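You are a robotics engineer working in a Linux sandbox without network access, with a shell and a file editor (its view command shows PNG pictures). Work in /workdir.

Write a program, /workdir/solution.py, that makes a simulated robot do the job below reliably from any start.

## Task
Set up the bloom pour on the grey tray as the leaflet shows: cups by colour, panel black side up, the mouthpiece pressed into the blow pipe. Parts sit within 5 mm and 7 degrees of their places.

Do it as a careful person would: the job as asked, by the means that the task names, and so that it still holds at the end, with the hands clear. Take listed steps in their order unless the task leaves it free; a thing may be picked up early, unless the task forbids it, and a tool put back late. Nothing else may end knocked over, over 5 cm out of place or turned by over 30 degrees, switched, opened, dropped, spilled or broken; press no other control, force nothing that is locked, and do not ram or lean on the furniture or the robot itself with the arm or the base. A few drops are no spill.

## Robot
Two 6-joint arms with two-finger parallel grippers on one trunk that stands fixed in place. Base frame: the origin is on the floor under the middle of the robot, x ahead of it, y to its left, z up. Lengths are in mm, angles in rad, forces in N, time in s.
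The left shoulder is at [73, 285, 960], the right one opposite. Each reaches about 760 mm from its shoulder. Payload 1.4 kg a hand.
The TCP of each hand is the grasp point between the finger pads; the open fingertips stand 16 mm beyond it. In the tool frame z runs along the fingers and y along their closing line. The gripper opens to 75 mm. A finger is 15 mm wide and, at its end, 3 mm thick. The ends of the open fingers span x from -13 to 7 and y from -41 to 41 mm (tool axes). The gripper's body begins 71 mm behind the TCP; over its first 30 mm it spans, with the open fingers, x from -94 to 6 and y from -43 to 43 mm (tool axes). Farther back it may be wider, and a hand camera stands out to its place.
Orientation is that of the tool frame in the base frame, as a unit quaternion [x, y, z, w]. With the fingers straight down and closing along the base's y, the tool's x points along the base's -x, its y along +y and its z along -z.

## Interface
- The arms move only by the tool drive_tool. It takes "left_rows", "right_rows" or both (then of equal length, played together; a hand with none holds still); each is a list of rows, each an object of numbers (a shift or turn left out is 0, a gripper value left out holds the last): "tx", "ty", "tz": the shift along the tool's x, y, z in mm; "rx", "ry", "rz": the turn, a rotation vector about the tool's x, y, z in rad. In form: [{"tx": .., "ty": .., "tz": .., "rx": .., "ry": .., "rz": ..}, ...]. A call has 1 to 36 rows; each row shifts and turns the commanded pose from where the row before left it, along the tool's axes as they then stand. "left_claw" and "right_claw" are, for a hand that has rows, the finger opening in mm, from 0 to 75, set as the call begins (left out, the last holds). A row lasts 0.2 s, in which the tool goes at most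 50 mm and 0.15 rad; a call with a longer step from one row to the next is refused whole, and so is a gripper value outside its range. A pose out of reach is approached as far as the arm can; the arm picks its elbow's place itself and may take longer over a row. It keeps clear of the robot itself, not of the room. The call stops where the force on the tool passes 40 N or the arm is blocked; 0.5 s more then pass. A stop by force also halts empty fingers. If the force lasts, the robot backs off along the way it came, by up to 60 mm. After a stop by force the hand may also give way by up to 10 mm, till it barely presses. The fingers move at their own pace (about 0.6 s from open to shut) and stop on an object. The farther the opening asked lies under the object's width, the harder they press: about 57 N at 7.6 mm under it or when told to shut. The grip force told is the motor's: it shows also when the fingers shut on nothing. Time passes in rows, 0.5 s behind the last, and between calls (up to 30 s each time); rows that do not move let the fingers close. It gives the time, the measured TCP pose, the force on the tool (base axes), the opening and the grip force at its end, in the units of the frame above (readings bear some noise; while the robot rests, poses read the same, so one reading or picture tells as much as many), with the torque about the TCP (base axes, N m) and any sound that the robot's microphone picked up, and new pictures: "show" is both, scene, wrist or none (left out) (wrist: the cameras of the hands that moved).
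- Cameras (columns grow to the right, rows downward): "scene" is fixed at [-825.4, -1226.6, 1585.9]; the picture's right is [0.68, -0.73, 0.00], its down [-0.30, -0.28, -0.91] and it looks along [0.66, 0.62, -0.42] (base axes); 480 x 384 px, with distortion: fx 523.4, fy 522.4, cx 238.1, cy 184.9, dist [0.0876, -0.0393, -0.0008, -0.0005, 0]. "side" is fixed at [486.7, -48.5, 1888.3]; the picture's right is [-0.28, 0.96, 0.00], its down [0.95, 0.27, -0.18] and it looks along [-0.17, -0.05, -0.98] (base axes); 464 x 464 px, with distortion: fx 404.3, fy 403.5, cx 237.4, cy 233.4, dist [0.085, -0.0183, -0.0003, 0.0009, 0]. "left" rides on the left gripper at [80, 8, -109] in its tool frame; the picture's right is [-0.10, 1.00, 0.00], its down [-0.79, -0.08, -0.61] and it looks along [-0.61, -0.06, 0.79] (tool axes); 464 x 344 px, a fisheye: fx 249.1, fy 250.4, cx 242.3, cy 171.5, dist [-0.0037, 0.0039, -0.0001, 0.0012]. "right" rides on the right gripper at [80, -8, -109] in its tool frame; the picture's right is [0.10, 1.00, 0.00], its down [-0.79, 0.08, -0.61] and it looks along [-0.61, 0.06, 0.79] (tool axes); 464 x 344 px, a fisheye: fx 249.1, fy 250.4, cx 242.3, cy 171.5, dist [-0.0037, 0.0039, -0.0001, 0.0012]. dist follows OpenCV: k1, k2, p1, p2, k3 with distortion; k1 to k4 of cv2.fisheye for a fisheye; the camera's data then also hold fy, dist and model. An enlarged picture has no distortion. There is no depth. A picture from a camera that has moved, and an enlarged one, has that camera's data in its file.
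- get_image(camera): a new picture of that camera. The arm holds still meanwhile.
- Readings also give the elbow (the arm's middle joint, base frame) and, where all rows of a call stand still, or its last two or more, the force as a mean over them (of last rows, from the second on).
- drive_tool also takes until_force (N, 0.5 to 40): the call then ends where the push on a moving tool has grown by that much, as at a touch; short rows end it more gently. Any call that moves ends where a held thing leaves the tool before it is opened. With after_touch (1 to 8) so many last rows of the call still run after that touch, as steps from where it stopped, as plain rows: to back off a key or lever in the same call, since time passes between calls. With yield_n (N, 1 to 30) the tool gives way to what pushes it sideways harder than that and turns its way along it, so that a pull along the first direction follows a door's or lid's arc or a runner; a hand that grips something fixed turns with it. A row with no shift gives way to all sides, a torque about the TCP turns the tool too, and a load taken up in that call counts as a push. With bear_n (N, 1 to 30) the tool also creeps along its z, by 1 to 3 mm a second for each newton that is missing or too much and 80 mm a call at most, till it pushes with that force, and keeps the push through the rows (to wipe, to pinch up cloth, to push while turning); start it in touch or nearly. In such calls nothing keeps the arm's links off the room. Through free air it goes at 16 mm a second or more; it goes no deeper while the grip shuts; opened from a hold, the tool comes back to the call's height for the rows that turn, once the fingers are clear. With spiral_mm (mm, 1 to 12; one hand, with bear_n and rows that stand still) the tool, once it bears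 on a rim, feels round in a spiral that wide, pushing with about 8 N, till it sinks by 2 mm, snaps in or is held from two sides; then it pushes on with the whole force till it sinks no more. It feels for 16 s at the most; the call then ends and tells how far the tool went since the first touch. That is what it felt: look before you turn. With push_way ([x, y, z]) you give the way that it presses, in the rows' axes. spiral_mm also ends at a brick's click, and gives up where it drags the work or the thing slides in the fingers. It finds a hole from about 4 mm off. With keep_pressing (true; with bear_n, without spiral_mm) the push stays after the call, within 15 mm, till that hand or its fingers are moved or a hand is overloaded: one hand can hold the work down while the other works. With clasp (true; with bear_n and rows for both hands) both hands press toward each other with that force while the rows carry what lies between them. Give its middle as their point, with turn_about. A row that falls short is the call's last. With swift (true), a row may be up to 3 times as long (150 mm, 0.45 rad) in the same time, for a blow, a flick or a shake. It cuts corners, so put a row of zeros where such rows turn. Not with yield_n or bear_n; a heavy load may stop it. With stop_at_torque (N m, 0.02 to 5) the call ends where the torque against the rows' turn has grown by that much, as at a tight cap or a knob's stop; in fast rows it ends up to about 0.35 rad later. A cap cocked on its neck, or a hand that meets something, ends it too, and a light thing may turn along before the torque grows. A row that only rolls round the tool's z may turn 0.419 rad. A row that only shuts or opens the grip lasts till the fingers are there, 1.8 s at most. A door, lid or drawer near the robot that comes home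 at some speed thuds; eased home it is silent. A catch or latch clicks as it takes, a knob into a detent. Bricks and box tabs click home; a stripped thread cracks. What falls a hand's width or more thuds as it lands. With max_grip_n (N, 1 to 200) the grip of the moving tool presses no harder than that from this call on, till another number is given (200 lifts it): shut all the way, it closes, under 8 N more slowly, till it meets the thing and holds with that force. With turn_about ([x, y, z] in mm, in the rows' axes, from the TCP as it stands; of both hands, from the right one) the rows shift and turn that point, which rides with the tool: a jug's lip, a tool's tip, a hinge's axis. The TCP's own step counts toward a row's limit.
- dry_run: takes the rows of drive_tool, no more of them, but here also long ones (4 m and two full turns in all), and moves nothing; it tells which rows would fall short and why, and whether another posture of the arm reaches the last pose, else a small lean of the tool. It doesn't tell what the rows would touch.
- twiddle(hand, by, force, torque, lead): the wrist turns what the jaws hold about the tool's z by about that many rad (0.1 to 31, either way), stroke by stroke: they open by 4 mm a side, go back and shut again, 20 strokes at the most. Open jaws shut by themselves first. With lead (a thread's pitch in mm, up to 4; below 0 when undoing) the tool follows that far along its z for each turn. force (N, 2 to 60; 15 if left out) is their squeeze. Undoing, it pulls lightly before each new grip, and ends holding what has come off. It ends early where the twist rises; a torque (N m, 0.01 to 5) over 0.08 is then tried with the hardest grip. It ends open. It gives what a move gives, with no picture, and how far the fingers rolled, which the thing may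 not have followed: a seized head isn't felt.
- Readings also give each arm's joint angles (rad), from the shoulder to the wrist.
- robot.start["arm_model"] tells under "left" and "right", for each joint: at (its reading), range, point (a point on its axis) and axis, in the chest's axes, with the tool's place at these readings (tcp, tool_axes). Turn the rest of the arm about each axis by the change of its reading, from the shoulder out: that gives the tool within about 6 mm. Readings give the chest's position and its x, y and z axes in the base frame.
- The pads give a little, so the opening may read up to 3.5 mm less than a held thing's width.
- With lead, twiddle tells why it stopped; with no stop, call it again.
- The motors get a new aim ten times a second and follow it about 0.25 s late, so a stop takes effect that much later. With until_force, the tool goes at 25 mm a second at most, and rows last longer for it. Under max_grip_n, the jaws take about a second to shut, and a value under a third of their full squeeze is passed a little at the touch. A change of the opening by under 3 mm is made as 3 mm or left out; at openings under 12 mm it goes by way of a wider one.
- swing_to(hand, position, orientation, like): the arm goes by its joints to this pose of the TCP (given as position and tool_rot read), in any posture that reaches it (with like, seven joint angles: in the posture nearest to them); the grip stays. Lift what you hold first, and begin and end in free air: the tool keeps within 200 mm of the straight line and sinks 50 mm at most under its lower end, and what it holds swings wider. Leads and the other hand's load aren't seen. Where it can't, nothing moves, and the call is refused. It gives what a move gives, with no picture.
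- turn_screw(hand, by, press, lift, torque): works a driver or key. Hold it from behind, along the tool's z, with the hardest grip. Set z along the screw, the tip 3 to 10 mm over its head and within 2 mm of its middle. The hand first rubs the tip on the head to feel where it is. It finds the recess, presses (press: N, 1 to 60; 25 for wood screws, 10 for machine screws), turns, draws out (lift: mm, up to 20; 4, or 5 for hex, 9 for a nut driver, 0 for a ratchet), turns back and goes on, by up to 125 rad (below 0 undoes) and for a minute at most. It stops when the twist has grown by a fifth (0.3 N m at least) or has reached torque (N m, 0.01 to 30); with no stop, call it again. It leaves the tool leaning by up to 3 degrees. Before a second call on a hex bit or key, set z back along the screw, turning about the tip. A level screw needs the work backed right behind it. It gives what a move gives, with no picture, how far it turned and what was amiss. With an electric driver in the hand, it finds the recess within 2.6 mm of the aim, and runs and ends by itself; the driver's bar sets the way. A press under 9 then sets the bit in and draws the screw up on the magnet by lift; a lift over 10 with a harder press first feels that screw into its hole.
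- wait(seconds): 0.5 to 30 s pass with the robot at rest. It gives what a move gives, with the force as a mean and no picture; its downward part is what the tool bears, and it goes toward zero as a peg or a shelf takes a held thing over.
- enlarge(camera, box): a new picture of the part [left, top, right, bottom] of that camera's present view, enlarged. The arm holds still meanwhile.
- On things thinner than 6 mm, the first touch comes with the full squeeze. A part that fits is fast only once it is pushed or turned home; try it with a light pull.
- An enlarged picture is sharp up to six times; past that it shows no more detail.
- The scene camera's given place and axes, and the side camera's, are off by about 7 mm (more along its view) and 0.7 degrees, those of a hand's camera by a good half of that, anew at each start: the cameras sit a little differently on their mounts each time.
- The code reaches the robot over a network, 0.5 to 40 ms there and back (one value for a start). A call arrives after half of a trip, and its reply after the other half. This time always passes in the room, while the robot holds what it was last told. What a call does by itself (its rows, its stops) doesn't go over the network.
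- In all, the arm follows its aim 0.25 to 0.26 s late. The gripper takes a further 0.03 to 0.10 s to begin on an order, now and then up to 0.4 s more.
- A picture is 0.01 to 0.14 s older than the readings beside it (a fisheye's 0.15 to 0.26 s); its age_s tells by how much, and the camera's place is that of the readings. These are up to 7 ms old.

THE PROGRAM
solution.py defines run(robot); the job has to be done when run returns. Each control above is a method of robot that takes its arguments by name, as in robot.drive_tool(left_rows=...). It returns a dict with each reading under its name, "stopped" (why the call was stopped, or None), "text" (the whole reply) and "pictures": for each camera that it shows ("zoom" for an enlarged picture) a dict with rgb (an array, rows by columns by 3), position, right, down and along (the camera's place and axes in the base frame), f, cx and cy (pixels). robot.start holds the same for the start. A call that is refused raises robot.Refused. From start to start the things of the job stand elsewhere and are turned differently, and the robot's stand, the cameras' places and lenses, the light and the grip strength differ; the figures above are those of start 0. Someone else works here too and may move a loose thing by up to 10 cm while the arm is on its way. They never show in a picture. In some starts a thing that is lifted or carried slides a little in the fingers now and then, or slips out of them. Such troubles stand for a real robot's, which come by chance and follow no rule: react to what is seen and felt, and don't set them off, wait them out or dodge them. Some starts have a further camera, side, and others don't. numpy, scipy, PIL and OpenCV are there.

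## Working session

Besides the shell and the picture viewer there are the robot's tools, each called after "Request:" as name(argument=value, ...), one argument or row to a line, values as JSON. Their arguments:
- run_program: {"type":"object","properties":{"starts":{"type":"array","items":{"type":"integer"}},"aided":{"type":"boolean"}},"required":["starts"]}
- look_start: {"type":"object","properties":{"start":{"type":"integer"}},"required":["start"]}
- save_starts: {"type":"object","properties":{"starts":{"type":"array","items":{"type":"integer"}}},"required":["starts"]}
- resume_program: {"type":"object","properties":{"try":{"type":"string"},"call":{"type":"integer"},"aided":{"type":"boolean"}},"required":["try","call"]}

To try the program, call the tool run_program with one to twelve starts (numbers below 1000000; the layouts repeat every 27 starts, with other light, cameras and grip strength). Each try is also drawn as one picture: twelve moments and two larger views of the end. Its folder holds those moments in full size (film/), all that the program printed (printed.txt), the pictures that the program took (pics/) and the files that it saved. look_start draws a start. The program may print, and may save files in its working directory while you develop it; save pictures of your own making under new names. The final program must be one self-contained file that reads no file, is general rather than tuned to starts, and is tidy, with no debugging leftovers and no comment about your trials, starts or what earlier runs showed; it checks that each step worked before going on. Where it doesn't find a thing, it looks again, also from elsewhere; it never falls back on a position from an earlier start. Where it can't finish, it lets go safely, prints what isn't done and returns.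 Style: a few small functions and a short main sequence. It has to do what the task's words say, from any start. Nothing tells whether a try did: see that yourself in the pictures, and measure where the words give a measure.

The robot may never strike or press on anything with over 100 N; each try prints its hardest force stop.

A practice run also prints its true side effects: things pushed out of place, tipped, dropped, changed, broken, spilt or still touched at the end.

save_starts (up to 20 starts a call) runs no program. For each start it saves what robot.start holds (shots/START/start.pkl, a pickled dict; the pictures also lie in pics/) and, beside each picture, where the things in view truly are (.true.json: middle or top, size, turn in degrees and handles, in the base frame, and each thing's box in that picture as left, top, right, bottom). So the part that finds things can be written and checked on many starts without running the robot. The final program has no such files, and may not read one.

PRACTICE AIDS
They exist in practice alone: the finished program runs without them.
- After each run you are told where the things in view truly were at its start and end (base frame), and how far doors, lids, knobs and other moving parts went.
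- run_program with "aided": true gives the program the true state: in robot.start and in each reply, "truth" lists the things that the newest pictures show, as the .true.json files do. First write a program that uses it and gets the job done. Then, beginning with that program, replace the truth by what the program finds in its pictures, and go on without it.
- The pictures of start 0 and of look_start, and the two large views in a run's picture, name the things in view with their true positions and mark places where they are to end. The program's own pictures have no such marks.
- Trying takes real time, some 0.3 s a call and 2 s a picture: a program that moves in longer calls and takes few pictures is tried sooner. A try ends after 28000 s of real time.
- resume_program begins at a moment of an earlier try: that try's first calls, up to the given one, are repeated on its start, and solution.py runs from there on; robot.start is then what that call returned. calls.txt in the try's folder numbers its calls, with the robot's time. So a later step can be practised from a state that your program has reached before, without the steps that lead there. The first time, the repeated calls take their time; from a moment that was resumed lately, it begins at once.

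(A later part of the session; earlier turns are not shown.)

```bash
cd /workdir && cat src/e_bench.py src/g_plan.py src/i_main.py
```

```text
# ---------------------------------------------------------------- the parts and the ways to grasp them

ALL_ROUND = np.radians(np.arange(0, 360, 15))


def grasps_from_above(heights, steepest, yaws=ALL_ROUND):
    """Grasps as (tool in the thing's frame, cost); the fingers close on a level line."""
    return [(shift(height * Z) @ pointing(yaw, np.radians(pitch)), pitch / 10 + rank / 2)
            for rank, height in enumerate(heights) for pitch in range(0, steepest + 1, 10) for yaw in yaws]


def grasps_at_rim():
    """The panel by its faces, near either end, with the rim well short of the palm."""
    grasps, rim = [], spokes(120) * (75, 110, 1)
    for end, angle, skew, roll in itertools.product((90, 270), range(-30, 51, 10), range(-40, 31, 10), (-90, 90)):
        point = (62, 96, 0) * turn(2, np.radians(end + angle))[:3, 0]
        inward = np.arctan2(-point[1], -point[0]) + np.radians(skew)
        tool = shift(point + 3 * Z) @ pointing(inward, np.pi / 2) @ turn(2, np.radians(roll))
        x, _, z = carry(inverse(tool), rim).T
        if z[(x < 7) & (x > finger_back(z))].min() > -28 and z[(x < 8) & (x > -94)].min() > -42:
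            grasps.append((tool, (abs(angle) + abs(skew)) / 20))
    return grasps


def straight_postures(tools, place):
    """Postures as (tools where the fingers shut or open, tools where they come and go, cost)."""
    return [(tools, tools, 0)]


def tipped_postures(tools, place):
    """The hand comes in steeply, and its lower finger tips the panel over the far edge of what it lies on."""
    ahead = turn(2, np.arctan2(tools[:, 1, 2], tools[:, 0, 2]))
    hinge, rim = ahead @ shift((42 if place is None else 80) * X), shift(tools[:, :3, 3]) @ ahead @ shift(-20 * X)
    return [(hinge @ turn(1, np.radians(tip)) @ inverse(hinge) @ tools,
             rim @ shift(-10 * Z) @ turn(1, np.radians(tip + steeper)) @ shift(37.5 * Z) @ inverse(rim) @ tools, tip / 4)
            for tip, steeper in ((8, 4), (12, 10), (15, 4), (15, 11), (18, 4), (18, 10), (21, 4), (21, 11))]


def slanted_postures(tools, place):
    """A slot leaves a stick a little play, which can be spent on reach."""
    slants = [] if place is None else itertools.product((-0.04, 0.04), (-0.06, 0.06))
    poses = [shift(25 * Z) @ turn(0, tilt) @ turn(2, twist) @ shift(-25 * Z) @ tools for tilt, twist in slants]
    return [(tools, tools, 0)] + [(pose, pose, 3) for pose in poses]


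@dataclass(eq=False)
class Kind:
    """`lift` frees it from its holder, `back` frees the fingers from it, `spins` counts its equal turns."""
    name: str
    count: int
    shape: Shape
    grasps: list
    width: float
    force: float
    lift: float
    back: float
    spins: int
    holder: Shape = None
    postures: object = straight_postures

    def __post_init__(self):
        self.tools, self.costs = (np.array(column) for column in zip(*self.grasps))
        self.corners = np.vstack([solid.corners for solid in self.shape.solids])
        self.skin = np.vstack([self.shape.outline(eye)[::6, POINT] for eye in 900 * (np.eye(3) + 0.1)])
        self.wobble = 2.5 if self.holder and self.postures is not tipped_postures else 0.3
        wide = self.postures is tipped_postures
        self.opening, self.release = (75 if wide else min(75, self.width + more) for more in (18, 10))


def round_holder(radius, top):
    return Shape().body(lathe((radius, 0), (radius, top)), ANY)


CUP = Kind("cup", 5, cup_shape(), grasps_from_above([44], 50), 50, 14, 35, 45, 2)
BOTTLE = Kind("bottle", 1, bottle_shape(), grasps_from_above([42], 50), 28, 14, 35, 70, 8)
POT = Kind("pot", 3, pot_shape(), grasps_from_above([61], 40), 66, 14, 35, 45, 8)
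PANEL = Kind("panel", 1, panel_shape(), grasps_at_rim(), 6, 200, 35, 45, 2,
             Shape().body(box((-50, -45, -55), (50, 45, 0))), tipped_postures)
STICK = Kind("stick", 5, stick_shape(), grasps_from_above([100, 88, 110, 119], 70, (0, np.pi)), 2, 200, 45, 70, 2,
             Shape().body(box((-19, -13, 0), (19, 13, 30)), ANY), slanted_postures)
PIPE = Kind("pipe", 1, pipe_shape(), grasps_from_above([137], 60), 23, 30, 52, 45, 8, round_holder(15, 36))
MOUTHPIECE = Kind("mouthpiece", 1, mouthpiece_shape(), grasps_from_above([62], 60), 11.6, 200, 47, 55, 8,
                  round_holder(13.7, 31))
KINDS = (POT, CUP, BOTTLE, PANEL, PIPE, STICK, MOUTHPIECE)


class Thing:
    def __init__(self, kind, pose):
        self.kind, self.shape, self.paint, self.place = kind, kind.shape, None, None
        self.steady = True
        self.put(pose)

    def put(self, pose):
        self.pose, self.solids = pose, self.shape.at(pose)

    def __str__(self):
        return f"{self.paint} {self.kind.name}" if self.paint else self.kind.name


@dataclass(eq=False)
class Place:
    """Where a thing is to rest, on the tray or in a `base`; it goes `depth` deep into what holds it."""
    offset: np.ndarray
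    depth: float = 0.0
    tolerance: float = 1.5
    base: Thing = None
    paint: str = None

    @property
    def pose(self):
        return self.offset if self.base is None else self.base.pose @ self.offset


# ---------------------------------------------------------------- the bench, and free ways over it

BOARD = np.array([175.0, 415.0, 0.0])
PLATFORM, PLATFORM_GUARD = Solid(box((-300, -430, 797), (162, 430, 859))), 9.0
AMPLE, TIGHT = 16.0, 3.0


def ground_height(points):
    return np.where((np.abs(points[:, :2]) < (150, 165)).all(1), FLOOR, 0)


def surroundings():
    """The board, the side wall, the post, the leaflet with the shelf behind it, and the cloths."""
    boxes = [((-200, -900, -60), (600, 900, 0)), ((-600, 440, -60), (600, 600, 900)), ((50, -500, 0), (100, -451, 900)),
             ((210, 215, 0), (500, 440, 95)), ((265, -500, 0), (500, -200, 95))]
    leaflet = [(x, y, z) for x, z in ((212, 0), (212, 10), (420, 370), (600, 370), (600, 0)) for y in (-215, 215)]
    return [Solid(box(*corners)) for corners in boxes] + [Solid(np.array(leaflet, float))]


class Bench:
    """What is known of the things and obstacles, and the two hands that work among them."""

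    def __init__(self, hands):
        self.hands, self.things = hands, []
        self.marks, raised_parts = tray_shape()
        self.fixtures, self.room = list(raised_parts.solids), surroundings()
        self.holders, self.stick_holders = [], []
        self.unexplored = [Solid(box(-BOARD, BOARD + 140 * Z))]
        self.random = np.random.default_rng(0)

    def add(self, thing):
        self.things.append(thing)
        if thing.kind.holder:
            self.holders += thing.kind.holder.at(thing.pose)
        if thing.kind is STICK:
            self.stick_holders.append(thing.pose)

    def follow_loads(self):
        for hand in self.hands:
            if hand.held:
                hand.held.put(hand.pose @ hand.hold)

    def all(self, kind):
        return [thing for thing in self.things if thing.kind is kind]

    def other(self, hand):
        return next(each for each in self.hands if each is not hand)

    def solids(self, *without):
        things = [thing for thing in self.things if thing not in without]
        return [solid for thing in things for solid in thing.solids] + self.holders

    def robot_parts(self, hand):
        """The other arm and the platform that carries both."""
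        other = self.other(hand)
        centres, radii = other.balls(other.angles, other.gap)
        other_arm = Solid((centres[:, None] + (radii[:, None, None] + 15) * np.vstack([np.eye(3), -np.eye(3)])).reshape(-1, 3))
        return [other_arm, PLATFORM.at(hand.root(hand.errors) @ shift(-hand.shoulder))]

    def obstacles(self, hand, *without):
        return self.solids(*without) + self.fixtures + self.room + self.unexplored + self.robot_parts(hand)

    def slack(self, hand, poses, gap, obstacles, load=None):
        """The room (mm) that each tool pose leaves to obstacles and to the limits of the joints."""
        angles = hand.angles_for(poses)
        slack = np.minimum(AMPLE, 70 * joint_room(angles))
        reachable = slack > -TIGHT
        if not reachable.any():
            return slack
        centres, radii = hand.balls(angles[reachable], gap, as_read=True)
        guard = (PLATFORM.distance(centres) - radii).min(1) - PLATFORM_GUARD
        centres, radii = hand.balls(angles[reachable], gap)
        radii = radii + np.clip(radii - 8, 0, 3)
        if load is not None:
            centres, radii = np.hstack([centres, carry(poses[reachable], load)]), np.r_[radii, np.zeros(len(load))]
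        free = np.full(centres.shape[:2], AMPLE)
        low, high = centres - (radii + AMPLE)[:, None], centres + (radii + AMPLE)[:, None]
        lowest, highest = low.min(1), high.max(1)
        for solid in obstacles:
            rows = np.flatnonzero(((lowest < solid.high) & (highest > solid.low)).all(1))
            if len(rows):
                row, ball = np.nonzero(((low[rows] < solid.high) & (high[rows] > solid.low)).all(2))
                near = rows[row], ball
                free[near] = np.minimum(free[near], solid.distance(centres[near]) - radii[ball])
        slack[reachable] = np.minimum.reduce([slack[reachable], guard, free.min(1)])
        return slack

    def stations(self, hand, ends):
        """Poses that a way between two ends may pass through, none tilted otherwise than the ends."""
        poses = [raised(end, height) for end in ends for height in (30, 70, 120)]
        root, swings = hand.root(hand.errors), hand.angles_for(ends)[:, 0]
        for k in range(80):
            end, swing = ends[k % 2], self.random.uniform(swings.min() - 0.2, swings.max() + 0.2)
            far = turn(2, swing - swings[k % 2] + self.random.normal(0, 0.7)) @ end
            far[:3, 3] = (root @ turn(2, swing) @ shift((self.random.uniform(220, 560), 0, self.random.uniform(-110, 60))))[:3, 3]
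            near = turn(2, self.random.normal(0, 0.25)) @ end
            near[:3, 3] = 0.9 * end[:3, 3] + 0.1 * root[:3, 3] + self.random.normal((0, 0, 20), 30)
            poses += [far, near]
        return np.array(poses)

    def route(self, hand, start, goal, gap, thing=None, hold=None):
        """The shortest way found through stations, with a thing in the hand or none; legs are checked as needed."""
        load = None if thing is None else carry(hold, thing.kind.skin)
        obstacles, ends = self.obstacles(hand, thing), np.array([start, goal])
        at_ends = self.slack(hand, ends, gap, obstacles, load)

        def free(poses):
            away = np.linalg.norm(poses[:, None, :3, 3] - ends[:, :3, 3], axis=2)
            wanted = np.minimum((at_ends + 0.1 * away).min(1), AMPLE - 2) - 1
            return self.slack(hand, poses, gap, obstacles, load) >= wanted

        def passable(a, b):
            poses = between(nodes[a], nodes[b], np.linspace(0, 1, int(lengths[a, b] / 14) + 2))
            return np.abs(np.diff(hand.angles_for(poses), axis=0)).max() < 0.4 and free(poses).all()

        stations = self.stations(hand, ends)
        nodes = np.vstack([ends, stations[free(stations)][:50]])
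        steps = step_between(nodes[:, None], nodes[None])
        lengths = np.linalg.norm(steps[..., :3], axis=2) + 150 * np.linalg.norm(steps[..., 3:], axis=2) + 20
        checked = set()
        while (before := dijkstra(lengths, indices=0, return_predecessors=True)[1])[1] >= 0:
            way = [1]
            while way[0]:
                way.insert(0, before[way[0]])
            blocked = next((leg for leg in itertools.pairwise(way) if leg not in checked and not (checked.add(leg) or passable(*leg))), None)
            if blocked is None:
                return nodes[way[1:]]
            lengths[blocked] = lengths[blocked[::-1]] = np.inf
        raise NoWay(f"the {hand.side} arm finds no free way")

    def travel(self, hand, goal, **options):
        stopped = hand.move(*self.route(hand, hand.pose, goal, hand.gap, hand.held, hand.hold), **options)
        if stopped:
            raise Trouble(f"the {hand.side} arm was stopped: {stopped}")

    def park(self, hand):
        if np.linalg.norm(hand.pose[:3, 3] - hand.rest[:3, 3]) > 25:
            self.travel(hand, hand.rest, rests=0)
# ---------------------------------------------------------------- choosing hands and grasps

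HOVER = 16.0
EASY, SECOND_LEG = 22.0, 6.0


@dataclass
class Stances:
    """For each grasp of a kind, relative to the resting thing: where the fingers shut or open, and where they pass."""
    costs: np.ndarray
    tools: np.ndarray
    entries: np.ndarray


def stances(bench, hand, thing, rest, place, spins, gap, height):
    """The best posture at a thing resting there, for each grasp; the cost is infinite where room lacks."""
    kind = thing.kind
    variants = [(spin @ tools, spin @ entries, cost) for spin in turn(2, np.arange(spins) * 2 * np.pi / spins)
                for tools, entries, cost in kind.postures(kind.tools, place)]
    tools, entries, extra = (np.array(column) for column in zip(*variants))
    obstacles, slack = bench.obstacles(hand, thing), np.full(tools.shape[:2], AMPLE)
    passing = [rest @ entries @ shift(-share * kind.back * Z) for share in (1, 0.5, 0)]
    for poses in [rest @ tools, raised(rest @ tools, height), raised(rest @ tools, height / 2), *passing]:
        left = slack >= TIGHT
        slack[left] = np.minimum(slack[left], bench.slack(hand, poses[left], gap, obstacles))
    costs = np.where(slack >= TIGHT, 60 / (np.abs(slack) + 2), np.inf) + extra[:, None]
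    costs += 0.5 * np.abs(hand.angles_for(rest @ tools)[..., 5])
    best = costs.argmin(0), np.arange(len(kind.tools))
    return Stances(costs[best], tools[best], entries[best])


def taking(bench, thing, place=None):
    """Both hands' stances for taking the thing from where it is, or from a place."""
    rest, kind = thing.pose if place is None else place.pose, thing.kind
    return {hand: stances(bench, hand, thing, rest, place or thing.place, 1, kind.opening, kind.lift) for hand in bench.hands}


def leaving(bench, thing, place):
    kind = thing.kind
    return {hand: stances(bench, hand, thing, place.pose, place, kind.spins, kind.release, place.depth + HOVER)
            for hand in bench.hands}


class Leg:
    """One hand takes a thing from a resting pose and brings it to a place, by the best grasp not ruled out."""

    def __init__(self, thing, rest, place, starts, ends):
        self.thing, self.rest, self.place, self.starts, self.ends = thing, rest, place, starts, ends
        self.costs = np.array([starts[hand].costs + ends[hand].costs + thing.kind.costs for hand in starts])
        self.select()

    def select(self):
        side, grasp = self.choice = np.unravel_index(self.costs.argmin(), self.costs.shape)
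        self.cost, self.hand, self.grasp = self.costs.min(), list(self.starts)[side], self.thing.kind.tools[grasp]
        start, end = self.starts[self.hand], self.ends[self.hand]
        self.take, self.come, self.leave, self.go = (poses[grasp] for poses in (start.tools, start.entries, end.tools, end.entries))

    def has_route(self, bench):
        kind = self.thing.kind
        lifted, above = raised(self.rest @ self.take, kind.lift), raised(self.place.pose @ self.leave, self.place.depth + HOVER)
        try:
            bench.route(self.hand, lifted, above, kind.width, self.thing, inverse(self.grasp))
            return True
        except NoWay:
            self.costs[self.choice] = np.inf
            self.select()
            return False


def total(legs):
    return sum(leg.cost + SECOND_LEG for leg in legs) - SECOND_LEG


def stops(bench, thing, place):
    """Places where the thing may be put down on its way, to be taken anew."""
    if thing.kind is STICK:
        taken = [stick.pose[:3, 3] for stick in bench.all(STICK)]
        return [Place(pose, 30, 0.4) for pose in bench.stick_holders if np.linalg.norm(taken - pose[:3, 3], axis=1).min() > 15]
    if thing.kind is PANEL:
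        return [Place(place.pose @ shift((x, 0, 0)) @ turn(2, yaw)) for x in (0, 30) for yaw in (-0.3, 0.0, 0.4)]
    spots = grid_offsets(140, 375, 25)
    spots[:, 2] = ground_height(spots)
    room = np.min([solid.distance(spots + 6 * Z) for solid in bench.solids(thing) + bench.fixtures], 0)
    spots = bench.random.permutation(spots[room > np.abs(thing.kind.corners[:, :2]).max() + 8])
    return [] if thing.kind.holder else [Place(shift(spot) @ turn(2, bench.random.uniform(0, np.pi))) for spot in spots[:24]]


def choose(bench, pairs):
    """The easiest way, as one or two legs, to bring one of the things to its place."""
    starts = {thing: taking(bench, thing) for thing in dict(pairs)}
    ends = {pair: leaving(bench, *pair) for pair in pairs}
    ways = [[Leg(thing, thing.pose, place, starts[thing], ends[thing, place])] for thing, place in pairs]
    detours = ([Leg(thing, thing.pose, stop, starts[thing], leaving(bench, thing, stop)),
                Leg(thing, stop.pose, place, taking(bench, thing, stop), ends[thing, place])]
               for thing, place in pairs for stop in stops(bench, thing, place))
    for _ in range(30):
        if min(map(total, ways)) > EASY:
            ways.extend(detours)
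        way = min(ways, key=total)
        if np.isinf(total(way)):
            break
        if all(leg.has_route(bench) for leg in way):
            return way
    raise Trouble(f"no way to bring the {pairs[0][0]} to its place")
# ---------------------------------------------------------------- the job

def leaflet_steps(bench):
    """Each kind of part with its places, in the order of the leaflet."""
    pipe, = bench.all(PIPE)
    return [(CUP, [Place(shift(at), 15, paint=paint) for paint, at in RINGS.items()]),
            (BOTTLE, [Place(shift(BOTTLE_RING), 16.5, 0.7)]),
            (POT, [Place(shift(at), 10) for at in DISCS]),
            (PANEL, [Place(shift(PANEL_PLACE))]),
            (STICK, [Place(shift(3 * Z) @ turn(2, np.pi / 2), 47, 0.8, cup) for cup in bench.all(CUP)]),
            (PIPE, [Place(shift(SOCKET), 40, 0.8)]),
            (MOUTHPIECE, [Place(shift(128 * Z), 18, 0.6, pipe)])]
```

```bash
cd /workdir && cat src/f_find.py src/h_work.py
```

```text
# ---------------------------------------------------------------- looking, and finding the tray and the parts

def find_tray(bench, hand):
    """Finds the tray under the hand, and so gives the arm's model its first correction."""
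    for position, yaw in (((220, -200, 40), -20), ((280, -260, 50), -40), ((200, -120, 50), 0)):
        hand.move(hand.own(position, yaw, 0))
        hand.find_fingers()
        view, offsets, guesses = hand.picture(), grid_offsets(140, 180, 5), []
        for turned in turn(2, np.radians(np.arange(-12, 13, 3))):
            scores = match_scores(view, placed(bench.marks.outline(view.pose[:3, 3])[::4], turned), 3, offsets)
            guesses.append((scores.max(), shift(offsets[scores.argmax()]) @ turned))
        pose = max(guesses, key=lambda guess: guess[0])[1]
        for _ in range(2):
            fit = Fit([view], bench.marks, pose, doubt(20, 5), (), WIDE)
            pose = fit.pose
        if fit.seen > 150 and fit.share > 0.55:
            weight, camera = np.linalg.inv(doubt(3, 1)), inverse(pose) @ view.pose
            for k in range(4):
                hand.learn(weight, weight @ step_between(np.eye(4), hand.camera @ inverse(camera)), doubt(8 / 2 ** k, 3 / 2 ** k))
            hand.calibrate([view], bench.marks, (), FIT_NOISE)
            return
    raise Trouble("the tray was not found")


def look(bench, hand, points=np.zeros((0, 3))):
    """A picture, and an enlargement of the points if it shows them; both correct the arm's model."""
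    views = [hand.picture()]
    if len(shown := points[views[0].holds(views[0].pixels(points), -10)]) > 1:
        views.append(hand.picture(shown))
    for view in views:
        view.screens += [solid.at(inverse(view.pose)) for solid in bench.robot_parts(hand)]
    bench.follow_loads()
    hand.calibrate(views, bench.marks, bench.solids(), FIT_NOISE)
    bench.follow_loads()
    standing = [thing for thing in bench.things if thing.kind in (CUP, POT, BOTTLE) and thing.steady]
    hand.calibrate(views[:1], together(standing), bench.solids(*standing) + bench.fixtures, doubt(0.8, 0.15))
    for view in views:
        view.pose = hand.camera
    bench.follow_loads()
    return views


def together(things):
    shape = Shape()
    for thing in things:
        shape.add(thing.shape, thing.pose)
    return shape


SIGHT = np.array([-0.34, 0.0, 0.94])


def go_to_see(bench, hand, points, distance, earlier=(), *without):
    """Takes the hand to where it sees the points and the tray well, away from the places of earlier views."""
    middle = np.mean(points, 0)
    turns = np.array([pointing(yaw, pitch) for yaw in ALL_ROUND for pitch in np.radians((-30, -15, 0, 15, 30, 45))])
    poses = np.vstack([shift(middle) @ turns @ shift(-share * distance * SIGHT - hand.mount[:3, 3]) for share in (0.85, 1, 1.2)])
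    poses = poses[bench.slack(hand, poses, hand.gap, bench.obstacles(hand)) > 10]
    marks, solids, costs = bench.marks.outline(900 * Z)[::12, POINT], bench.solids(*without) + bench.robot_parts(hand), []
    for pose in poses:
        hand.lens.pose = pose @ hand.mount
        eye = hand.lens.pose[:3, 3]
        shown, tray = (np.mean(hand.lens.shows(each, 10) & ~hidden(each, eye, solids, 0)) for each in (points, marks))
        sameness = sum(np.exp(-np.linalg.norm(eye - view.pose[:3, 3]) / 90) for view in earlier)
        effort = np.linalg.norm(step_between(hand.pose, pose) * np.repeat((1, 150), 3)) / 1500
        slant = 1 - unit(eye - middle)[2]
        costs.append(2 * sameness + effort + 2 * slant + np.linalg.norm(eye - middle) / distance - 2 * min(0.4, tray) - 3 * shown)
    for pose in poses[np.argsort(costs)[:5]]:
        try:
            bench.travel(hand, pose)
        except NoWay:
            continue
        return
    raise NoWay(f"the {hand.side} arm finds no place to look from")


def look_over(bench, hand, spot, half, earlier, *without):
    """A picture of a square of the board."""
    go_to_see(bench, hand, patch(spot, half), 220 + half, earlier, *without)
    return look(bench, hand)[0]


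def patch(middle, half):
    return grid_offsets(half, half, half / 2) + (*middle[:2], 20)


def explore(bench, hand):
    """Calibrates the arm over the tray, and returns views of its side of the board."""
    find_tray(bench, hand)
    views = []
    for x, y in ((0, 0), (0, 60), (-60, 290), (60, 290), (-60, 310), (80, 310)):
        views.append(look_over(bench, hand, (x, y * hand.sign), 105, views))
    bench.park(hand)
    return views


TILE = 45


def within_sight(views, point):
    return [view for view in views if np.linalg.norm(view.pose[:3, 3] - point) < 520]


def likely_poses(views, shape, tiles, yaws, others):
    """For each tile and yaw the pose where the shape matches the views best; the best come first."""
    offsets, guesses = grid_offsets(TILE // 2 - 1, TILE // 2 - 1, 3), []
    for tile, yaw in itertools.product(tiles, yaws):
        pose, scores = shift(tile) @ turn(2, yaw), np.zeros(len(offsets))
        for view in within_sight(views, tile):
            edges = visible_edges(view, shape, pose, others)
            sparse = edges[::len(edges) // 60 + 1]
            if len(edges):
                scores += match_scores(view, placed(sparse, pose), 2, offsets) * len(edges) / len(sparse)
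        guesses.append((-scores.max(), shift(offsets[scores.argmax()]) @ pose))
    return [pose for _, pose in sorted(guesses, key=lambda guess: guess[0])]


def search(bench, views, kind, shape, tiles, count, *without):
    """The poses of up to `count` upright things of a shape, apart from the things already known."""
    others, tried, found = bench.solids(*without), [np.full(3, np.inf)], []
    taken = [thing.pose[:3, 3] for thing in bench.things if thing not in without]
    yaws = np.arange(0, np.pi, np.pi / 5) if kind in (PANEL, STICK) else [0]
    for pose in likely_poses(views, shape, tiles, yaws, others):
        if len(tried) <= 2 * count + 6 and np.linalg.norm(np.array(tried) - pose[:3, 3], axis=1).min() > 9:
            tried.append(pose[:3, 3])
            near = within_sight(views, pose[:3, 3])
            fit = Fit(near, shape, pose, doubt((5, 5, 0.5), (0.3, 0.3, 15)), others)
            fit = Fit(near, shape, fit.pose, doubt((5, 5, 0.5), (0.3, 0.3, 15)), others)
            match = pose_scores(near, shape, fit.pose, np.zeros((1, 6)), others, 0.5)[0]
            if fit.seen > 60 and fit.share > 0.55 and match > 0.28 * fit.expected:
                found.append((match * fit.share, upright(fit.pose)))
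    poses = []
    for _, pose in sorted(found, key=lambda each: -each[0]):
        if len(poses) < count and all(np.linalg.norm(pose[:3, 3] - spot) > 22 for spot in taken):
            poses.append(pose)
            taken.append(pose[:3, 3])
    return poses


LID_COLOURS = {"yellow": (0.9, 0.9, 0.2), "pink": (0.85, 0.2, 0.45), "purple": (0.4, 0.25, 0.75),
               "white": (1, 1, 1), "black": (0.2, 0.2, 0.2)}


def lid_colour(bench, views, cup):
    """The colour of the lid's middle against its white rim, from the views that glint least."""
    ratios = []
    for view in within_sight(views, cup.pose[:3, 3]):
        circles = [carry(cup.pose, radius * spokes(24) + 50 * Z) for radius in (15.5, 22)]
        shown = view.shows(circles[1]) & ~hidden(circles[1], view.pose[:3, 3], bench.solids(cup), 1)
        if shown.mean() > 0.6:
            middle, rim = (np.median(view.colours(view.pixels(circle[shown])), 0) for circle in circles)
            ratios.append(middle / rim)
    return np.percentile(ratios, 25, axis=0) if ratios else np.full(3, 0.6)


def with_slot_found(views, pose, others):
    """The pose of a cup, turned to where the views from above show its slot."""
    steps = np.outer(np.radians(sorted(range(-90, 90, 3), key=abs)), np.r_[0, 0, 0, Z])
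    steep = [view for view in views if unit(view.pose[:3, 3] - carry(pose, [50 * Z])[0])[2] > 0.3]
    return pose @ moved_by(steps[pose_scores(steep, slot_shape(), pose, steps, others, 0.8).argmax()])


def name_cups(bench, views):
    cups = bench.all(CUP)
    colours = np.array([lid_colour(bench, views, cup) for cup in cups])
    for k, paint in zip(*linear_sum_assignment(((colours[:, None] - list(LID_COLOURS.values())) ** 2).sum(2))):
        cup = cups[k]
        cup.paint = list(LID_COLOURS)[paint]
        cup.shape = cup_shape(cup.paint, slot=True)
        cup.put(with_slot_found(within_sight(views, cup.pose[:3, 3]), cup.pose, bench.solids(cup)))


def reconcile(bench, views):
    """Lets the views and the things found in them correct each other."""
    landmarks = together(bench.things).add(bench.marks)
    for view in views:
        if (fit := Fit([view], landmarks, np.eye(4), doubt(2, 0.4), bench.holders)).good:
            view.pose = inverse(fit.pose) @ view.pose
    for thing in bench.things:
        near = within_sight(views, thing.pose[:3, 3])
        if (fit := Fit(near, thing.shape, thing.pose, doubt((2, 2, 0.2), (0.2, 0.2, 4)), bench.solids(thing))).good:
            thing.put(upright(fit.pose))


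def find_things(bench, views, tiles):
    """Adds the things that are still missing, as far as the views show them; tells whether all are there."""
    for kind in KINDS * 2:
        if (missing := kind.count - len(bench.all(kind))):
            shape = Shape().add(kind.shape).add(kind.holder or Shape())
            height = -min((solid.low[2] for solid in shape.solids))
            for pose in search(bench, views, kind, kind.shape if height else shape, tiles + height * Z, missing):
                bench.add(Thing(kind, pose))
            reconcile(bench, views)
    return all(len(bench.all(kind)) == kind.count for kind in KINDS)


def survey(bench):
    """Finds the tray and every part, with more views of the board for as long as a part is missing."""
    views = [view for hand in bench.hands for view in explore(bench, hand)]
    tiles = grid_offsets(4 * TILE, 10 * TILE, TILE)
    beside_tray = tiles[np.abs(tiles[:, 1]) > 150]
    for y in (380, 230, 300, 80, None):
        if find_things(bench, views, beside_tray if y == 380 else tiles):
            name_cups(bench, views)
            bench.unexplored = []
            return
        for hand in bench.hands if y else ():
            for x in (-100, 100):
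                views.append(look_over(bench, hand, (x, y * hand.sign), 70, views))
            bench.park(hand)
    raise Trouble("not found: " + ", ".join(kind.name for kind in KINDS if len(bench.all(kind)) < kind.count))


# ---------------------------------------------------------------- keeping track of the parts

def outline_points(thing):
    return carry(thing.pose, thing.kind.skin)


def refit(bench, views, thing):
    """Measures a resting thing anew, near where it was; returns the fit."""
    others, wobble = bench.solids(thing) + bench.fixtures, thing.kind.wobble
    fit = best_fit(views, thing.shape, thing.pose, doubt((2.5, 2.5, 1), (wobble, wobble, 5)), others)
    if fit.good and thing.kind is CUP:
        turned = with_slot_found(views, fit.pose, others)
        fit = Fit(views, thing.shape, turned, doubt(1, (0.2, 0.2, 4)), others)
    if fit.good:
        thing.put(fit.pose)
        thing.steady = True
    return fit


def measure_hold(bench, views, hand):
    """Measures how the thing sits in the fingers; it can slide along the pads and swing about their line."""
    thing = hand.held
    shape = Shape().add(thing.shape, hand.hold)
    fit = best_fit(views, shape, hand.pose, doubt((2, 0.6, 2), (1, 3, 1 if thing.kind in (STICK, PANEL) else 2)),
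                   bench.solids(thing) + bench.fixtures)
    if fit.seen > 20 and fit.share > 0.35:
        hand.hold = inverse(hand.pose) @ fit.pose @ hand.hold
        thing.put(hand.pose @ hand.hold)
    return fit


def relocate(bench, thing):
    """Looks for a thing that is not where it was: around that place first, then all over the board."""
    last, views, thing.steady = thing.pose[:3, 3] * (1, 1, 0), [], False
    height = 55 if thing.kind is PANEL else 0
    bench.unexplored = [Solid(box(last - (130, 130, 0), last + (130, 130, height + np.ptp(thing.kind.corners[:, 2]))))]
    tiles = grid_offsets(4 * TILE, 10 * TILE, TILE)
    tiles[:, 2] = height or ground_height(tiles)
    hands = sorted(bench.hands, key=lambda hand: -hand.sign * last[1])
    looks = [(hands[0], last)] * 3 + [(hand, (x, y * hand.sign)) for hand in hands for y in (300, 60) for x in (-70, 70)]
    for count, (hand, spot) in enumerate(looks):
        bench.park(bench.other(hand))
        views.append(look_over(bench, hand, spot, 100, views, thing))
        near = tiles[np.linalg.norm(tiles - last, axis=1) < (170 if count < 3 else 1000)]
        shape = cup_shape(thing.paint) if thing.kind is CUP else thing.shape
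        for pose in search(bench, views, thing.kind, shape, near, 1, thing) if count else ():
            thing.put(pose)
            thing.place, bench.unexplored = None, []
            refit(bench, views, thing)
            return
    raise Lost(f"the {thing} was not found again")
# ---------------------------------------------------------------- taking and putting down

def miss(hand, goal, point=np.zeros(3)):
    """How far, level, a point of the tool's frame is from where the goal would put it."""
    return np.linalg.norm((carry(hand.pose, [point]) - carry(goal, [point]))[0, :2])


def check_around(bench, hand, thing):
    """Measures the thing and its neighbours; where one has been moved, finds it and gives up the plan."""
    planned = thing.pose
    views = look(bench, hand, outline_points(thing))
    gone = [] if refit(bench, views, thing).good else [thing]
    for other in bench.things:
        if other is not thing and other.kind.holder is None and np.linalg.norm(other.pose[:3, 3] - planned[:3, 3]) < 200:
            fit = best_fit(views[:1], other.shape, other.pose, doubt(1.5, 0.5), bench.solids(other) + bench.fixtures)
            if fit.expected > 70 and fit.share < 0.35:
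                gone.append(other)
    for each in gone:
        relocate(bench, each)
    step = step_between(planned, thing.pose)
    if gone or np.linalg.norm(step[:2]) > 8 or abs(step[5]) > 0.2:
        raise Trouble(f"things have been moved near the {thing}")


def pick(bench, leg):
    hand, thing, kind = leg.hand, leg.thing, leg.thing.kind
    bench.park(bench.other(hand))
    hand.grip(kind.opening)
    bench.travel(hand, thing.pose @ leg.come @ shift(-kind.back * Z))
    check_around(bench, hand, thing)
    for _ in range(3):
        goal = thing.pose @ leg.come
        hand.settle(goal @ shift(-kind.back * Z), goal @ shift((15 - kind.back) * Z), 1.2)
        arrived = not hand.move(goal, pace=10) and np.linalg.norm(hand.pose[:3, 3] - goal[:3, 3]) < 7
        dbg('  entered', hand.pose[:3, 3] - goal[:3, 3])
        if not (arrived and refit(bench, [hand.picture(outline_points(thing))], thing).good):
            hand.move(goal @ shift(-kind.back * Z))
            raise Trouble(f"the fingers did not get round the {thing}")
        if miss(hand, thing.pose @ leg.come) < 2:
            break
    if kind is PANEL:
        hand.move(thing.pose @ leg.take, pace=8)
    hand.grip(0, kind.force)
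    if abs(hand.gap + 2 - kind.width) > 6:
        hand.grip(kind.opening)
        hand.move(thing.pose @ leg.come, goal @ shift(-kind.back * Z))
        raise Trouble(f"the fingers did not shut on the {thing}")
    thing.steady = False
    hand.held, hand.hold = thing, inverse(leg.take) if kind is PANEL else inverse(hand.pose) @ thing.pose
    hand.hold = inverse(leg.grasp) if kind is PANEL else shift(-(hand.hold @ leg.grasp)[1, 3] * Y) @ hand.hold
    hand.move(raised(hand.pose, kind.lift), pace=12, rests=0)


def look_over_place(bench, hand, place):
    """Measures the held thing and what is to take it."""
    thing = hand.held
    thing.put(hand.pose @ hand.hold)
    mouth = carry(place.pose, 14 * spokes(8) + place.depth * Z)
    views = look(bench, hand, np.vstack([outline_points(thing), mouth]))
    if place.base:
        refit(bench, views, place.base)
    fit = measure_hold(bench, views, hand)
    if hand.gap < thing.kind.width - 8 or fit.share < 0.3:
        raise Trouble(f"the {thing} is not seen in the fingers")


def put(bench, leg):
    hand, thing, kind, place = leg.hand, leg.thing, leg.thing.kind, leg.place
    posture = leg.leave @ inverse(leg.grasp)

    def goal(height):
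        return raised(place.pose @ posture @ inverse(hand.hold), height)

    def lowered_to(height):
        """Lowers the thing, and leans on it a little where the joints' friction leaves it short."""
        beyond = 0
        for _ in range(3):
            stopped = hand.move(goal(height - beyond), pace=8)
            short = hand.pose[2, 3] - goal(height)[2, 3]
            dbg(f'  lowered {height} short {short:.1f} miss {miss(hand, goal(height), hand.hold[:3, 3]):.1f}', hand.reply[hand.side+'_force'])
            if stopped or short < 2 or beyond == 7:
                break
            beyond = min(7, beyond + short)
        return not stopped and short < 3.5

    bench.travel(hand, goal(place.depth + HOVER))
    look_over_place(bench, hand, place)
    for attempt in range(6):
        hand.settle(goal(place.depth + HOVER), goal(place.depth + 4), place.tolerance, hand.hold[:3, 3])
        look_over_place(bench, hand, place)
        if miss(hand, goal(0), hand.hold[:3, 3]) < place.tolerance * (1.3 + attempt / 3):
            if lowered_to(max(0, place.depth - 9)) and lowered_to(0):
                break
            hand.move(goal(place.depth + HOVER))
            look_over_place(bench, hand, place)
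    else:
        raise Trouble(f"the {thing} does not go into its place")
    away = hand.pose @ inverse(leg.leave) @ leg.go
    thing.put(place.pose @ turn(2, heading(posture)))
    hand.grip(kind.release)
    hand.held, thing.place = None, place
    hand.move(away, away @ shift(-kind.back * Z), pace=12)
    views = look(bench, hand, outline_points(thing))
    if kind is PANEL:
        views.append(look_over(bench, hand, thing.pose[:3, 3], 90, (), thing))
    if not refit(bench, views, thing).good:
        relocate(bench, thing)


def misfit(thing, place):
    """How far (mm) the thing's middle is from its place, and by how much (degrees) it is turned or leans."""
    pose = inverse(place.pose) @ thing.pose
    middle = thing.kind.corners[:, 2].max() / 2 * Z
    turned = (heading(pose) + np.pi / 2) % np.pi - np.pi / 2 if thing.kind.spins == 2 else 0
    return np.linalg.norm(carry(pose, [middle]) - middle), np.degrees(np.hypot(turned, lean(pose)))


def sits(thing, place):
    return thing.paint == place.paint and bool(np.all(np.less(misfit(thing, place), (3.8, 5.5))))


def next_way(bench, kind, places):
    """The legs for the next thing of a kind; none once all places are filled."""
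    things = bench.all(kind)
    free = [thing for thing in things if not any(sits(thing, place) for place in places)]
    empty = [place for place in places if not any(sits(thing, place) for thing in things)]
    astray = [(thing, place) for thing in free for place in empty if thing.paint == place.paint and misfit(thing, place)[0] < 30]
    pairs = astray or [(thing, place) for thing in free for place in empty if thing.paint == place.paint]
    return choose(bench, pairs) if pairs else []


def fill(bench, kind, places):
    """Brings the things of one kind to their places."""
    for _ in range(3 * len(places) + 4):
        legs = next_way(bench, kind, places)
        if not legs:
            return
        try:
            pick(bench, legs[0])
            put(bench, legs[0])
            bench.park(legs[0].hand)
        except Trouble as trouble:
            print(trouble)
            if legs[0].hand.held:
                raise
            bench.park(legs[0].hand)
    raise Trouble(f"not every {kind.name} sits in its place")
```

```bash
cd /workdir && cat x/dbg.py x/s2.py; cat build.py ed.py lg.sh sh2.py; cat rs.py; ls runs | tail -20
```

```text
import pickle, time, sys, traceback
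np.set_printoptions(precision=1, suppress=True, linewidth=200)
LOG=[]; DEG=np.array([1,1,1,57.3,57.3,57.3]); T0=time.time(); CALLS=[0]; BENCH=[]
def P(x,y,z,yaw=0,pitch=0): return shift((x,y,z))@pointing(np.radians(yaw),np.radians(pitch))
DBG=open('dbg.txt','w')
def dbg(*a): print(*a,file=DBG,flush=True)
class Counted:
    def __init__(s,r): s.r=r; s.start=r.start; s.Refused=r.Refused
    def __getattr__(s,n):
        def f(**k):
            a=getattr(s.r,n)(**k); CALLS[0]+=1
            if a.get('stopped'): dbg('   STOP',CALLS[0],a['stopped'])
            if n=='drive_tool':
                for line in a['text'].split('\n'):
                    if 'sound' in line.lower() or 'heard' in line.lower(): dbg('   SOUND',CALLS[0],line[:200])
            return a
        return f
def wrap(owner,name,after):
    old=getattr(owner,name) if not isinstance(owner,dict) else owner[name]
    def new(*a,**k):
        r=old(*a,**k); after(r,*a,**k); return r
    new.__name__=name
    if isinstance(owner,dict): owner[name]=new
    else: setattr(owner,name,new)
def _pic(v,self,around=None):
    f=sys._getframe(1); names=[]
    while f and len(names)<4:
        if f.f_code.co_name not in('new','look','<listcomp>'): names.append(f.f_code.co_name)
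        f=f.f_back
    LOG.append(dict(tag='<'.join(names),side=self.side,v=v,tool=self.pose,angles=self.angles,gap=self.gap,mount=self.mount,held=str(self.held),hold=self.hold,t=self.reply['time_s'],call=CALLS[0],things=snap()))
def snap(): return [(t.kind.name,t.paint,t.pose) for t in BENCH[0].things] if BENCH else []
def resnap():
    for l in LOG[-2:]:
        if l['t']==LOG[-1]['t']: l['things']=snap()
wrap(Hand,'picture',_pic)
wrap(Bench,'__init__',lambda r,self,*a: BENCH.append(self))
def fs(f): return f'{f.seen}/{f.share:.2f}'
wrap(Hand,'calibrate',lambda f,self,*a: f.expected and dbg(f'  #{len(LOG)-1} cal{"" if a[3] is FIT_NOISE else 2} {self.side[0]} {fs(f)}',f.step*DEG))
wrap(Hand,'settle',lambda r,self,away,goal,tol,point=np.zeros(3): dbg('  settle',r,(carry(self.pose,[point])-carry(goal,[point]))[0],'call',CALLS[0]))
wrap(Hand,'grip',lambda r,self,o,*a: dbg(f"  grip {o:.0f} -> {self.gap:.1f} {self.reply[self.side+'_grasp_force']:.0f}N z {self.pose[2,3]:.1f}"))
MOVES=[]
def _fr(r,self,aims): MOVES.append(dict(side=self.side,aims=aims,motors=self.motor_angles(),held=str(self.held),t=self.reply['time_s'],force=self.reply[self.side+'_force'],gap=self.gap,call=CALLS[0],leads=self.leads.copy(),stopped=self.reply['stopped']))
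wrap(Hand,'follow_readings',_fr)
G=globals()
wrap(G,'refit',lambda f,b,v,t: (dbg(f'  #{len(LOG)-1} refit {t} {fs(f)}',f.step*DEG,'->',t.pose[:3,3],f'yaw {np.degrees(heading(t.pose)):.0f} lean {np.degrees(lean(t.pose)):.1f}'),resnap()))
wrap(G,'measure_hold',lambda f,b,v,h: (dbg(f'  #{len(LOG)-1} hold {fs(f)}',f.step*DEG),resnap()))
def _way(legs,b,*a):
    save(b)
    for l in legs:
        T=l.rest@l.take; y=T[:3,1]
        dbg(f"== call {CALLS[0]} t{time.time()-T0:.0f} {l.hand.side} {l.thing} {l.rest[:2,3]} -> {l.place.pose[:3,3]} cost {l.cost:.0f} yaw {np.degrees(np.arctan2(-y[0],y[1])):.0f} pitch {np.degrees(np.arccos(-T[2,2])):.0f} h {l.grasp[2,3]:.0f}")
wrap(G,'next_way',_way)
wrap(G,'put',lambda r,b,l: dbg(f'  PUT {l.thing} misfit',np.round(misfit(l.thing,l.place),1)))
_relocate=relocate
def relocate(b,t): dbg(f'  RELOCATE {t}'); _relocate(b,t); dbg(f'  found {t}',t.pose[:3,3])
HAND_KEYS=('errors','covariance','leads','aim','angles','mount')
def save(b):
    st=dict(hands=[{k:getattr(h,k) for k in HAND_KEYS} for h in b.hands],things=[(t.kind.name,t.paint,t.pose,t.place is not None) for t in b.things],
            holders=[(s.corners,s.planes) for s in b.holders],stick_holders=b.stick_holders,replies=[{k:v for k,v in h.reply.items() if k!='pictures'} for h in b.hands],start=START[0],calls=CALLS[0])
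    pickle.dump(st,open(f'state{CALLS[0]}.pkl','wb'))
START=[]
def make_bench(robot,state=None):
    robot=Counted(robot)
    if state: st=pickle.load(open(state,'rb')); robot.start=st['start']; CALLS[0]=st['calls']
    START.append(robot.start)
    b=Bench([Hand(robot,s) for s in ('left','right')])
    if state:
        for h,d,r in zip(b.hands,st['hands'],st['replies']): h.__dict__.update(d); h.reply=r
        for n,p,pose,placed_ in st['things']:
            t=Thing([k for k in KINDS if k.name==n][0],pose); t.paint=p; t.place=Place(pose) if placed_ else None
            if p: t.shape=cup_shape(p,True)
            b.things.append(t)
        b.holders=[Solid(*s) for s in st['holders']]; b.stick_holders=st['stick_holders']; b.unexplored=[]
    return b
def dump():
    for l in LOG:
        l['view']={k:x for k,x in l.pop('v').__dict__.items() if k!='images'}; l['view']['screens']=[(s.corners.astype('f4'),s.planes.astype('f4')) for s in l['view']['screens']]
    pickle.dump((LOG,[(h.errors,h.leads) for h in BENCH[0].hands]),open('log.pkl','wb')); pickle.dump(MOVES,open('moves.pkl','wb'))
STATE=None
UPTO=3
def run(robot):
    bench=make_bench(robot,STATE)
    try:
        if not STATE:
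            for h in bench.hands[::-1]: h.move(h.rest,rests=0)
            survey(bench)
        for kind,places in leaflet_steps(bench)[:UPTO]: fill(bench,kind,places)
        save(bench)
    except Exception: traceback.print_exc(limit=-3)
    finally: dump(); print('real',round(time.time()-T0))
import glob,sys
src='\n\n'.join(open(f).read().rstrip()+'\n' for f in sorted(glob.glob('src/[a-z]_*.py')))
open('lib.py','w').write(src)
open('solution.py','w').write((src+'\n\n'+''.join(open(f).read() for f in sys.argv[1:])).rstrip()+'\n')
def sub(f,a,b):
    f={'a':'src/a_geometry.py','b':'src/b_shapes.py','c':'src/c_vision.py','d':'src/d_hand.py','e':'src/e_bench.py','f':'src/f_find.py','g':'src/g_plan.py','h':'src/h_work.py','i':'src/i_main.py'}.get(f,f)
    s=open(f).read(); assert s.count(a)==1,(f,a,s.count(a)); open(f,'w').write(s.replace(a,b))
#!/bin/bash
# lg.sh RUN [grep-pattern] : compact debug log
sed -e 's/\[ */[/g; s/  */ /g; s/ \]/]/g; s/-0\. /0 /g; s/\. / /g; s/\.\]/]/g' runs/$1/dbg.txt
from off import *
import sys
# overlays of the tray marks and logged things on logged views: RUN cols scale idx...
LOG=pickle.load(open(sys.argv[1]+'/log.pkl','rb'))[0]
marks=tray_shape()[0]; K={k.name:k for k in (CUP,BOTTLE,POT,PANEL,STICK,PIPE,MOUTHPIECE)}
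k=float(sys.argv[3]); ims=[]
for i in [int(a) for a in sys.argv[4:]]:
    l=LOG[i]; v=logview(l); kk=k*464/v.rgb.shape[1]
    th=[]
    for n,p,pose in l['things']:
        t=Thing(K[n],pose)
        if p: t.shape=cup_shape(p,True)
        th.append(t)
    sol=[s for t in th for s in t.solids]
    im=draw(v,visible_edges(v,marks,np.eye(4),sol)[:,POINT],kk,(0,0,255),r=0.7)
    for t in th:
        e=visible_edges(v,t.shape,t.pose,[s for o in th if o is not t for s in o.solids])
        draw(v,carry(t.pose,e[:,POINT]),kk,(0,255,0),im,0.7)
    im=im[::-1,::-1].copy(); cv2.putText(im,f"{i} {l['tag'][:40]}",(3,14),0,0.5,(0,255,255),1); ims.append(im)
mont(ims,'v/a.png',int(sys.argv[2]),1)
from off import *
import sys,collections
# residuals per part of a kind's shape in the enlarged views: KIND RUN...
K={k.name:k for k in KINDS}; kind=K[sys.argv[1]]; R=collections.defaultdict(list); sh=[]; fx=tray_shape()[1].solids
for run in sys.argv[2:]:
  for l in pickle.load(open(run+'/log.pkl','rb'))[0]:
    v=logview(l)
    if v.fisheye is not None: continue
    th=[]
    for n,p,pose in l['things']:
        t=Thing(K[n],pose); t.paint=p; th.append(t)
        if p: t.shape=cup_shape(p,True)
    for t in th:
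        if t.kind is not kind or not v.holds(v.pixels(outline_points(t))).mean()>.7: continue
        oth=[s for o in th if o is not t for s in o.solids]+fx+(t.kind.holder.at(t.pose) if t.kind.holder and abs(t.pose[1,3])>170 else [])
        f=Fit([v],t.shape,t.pose,doubt(1,1),oth)
        if f.share<.35: continue
        sh.append(f.share); e=visible_edges(v,t.shape,f.pose,oth); sc=v.scale(outline_points(t))
        off,found,_=v.find_edges(placed(e,f.pose),.8*sc); eye=(inverse(f.pose)@v.pose)[:3,3]
        for r,o,fo in zip(e,off/sc,found):
            rad=np.hypot(r[0],r[1]); flat=abs(r[5])<.3
            key=('flat',round(r[2]),round(rad) if kind not in(STICK,PANEL) and (kind is not CUP or rad>13) else 0,'near' if (eye-r[:3])[:2]@r[:2]>0 else 'far') if flat else ('side',int(r[2]//20)*20)
            R[key].append(o if fo else np.nan)
print(len(sh),np.round(np.percentile(sh,[0,10,50,90]),2).tolist())
for k in sorted(R):
    a=np.array(R[k])
    if len(a)>30: m=np.nanmedian(a); print(k,len(a),f'med {m:+.2f} ok {np.mean(abs(a-m)<.3):.2f}')
010_start18
011_start18
012_start0
012_start15
012_start4
012_start6
013_start0
013_start1
013_start2
013_start3
013_start7
013_start8
014_start7
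014_start8
015_start7
015_start8
016_start7
017_start3
017_start4
017_start7
```

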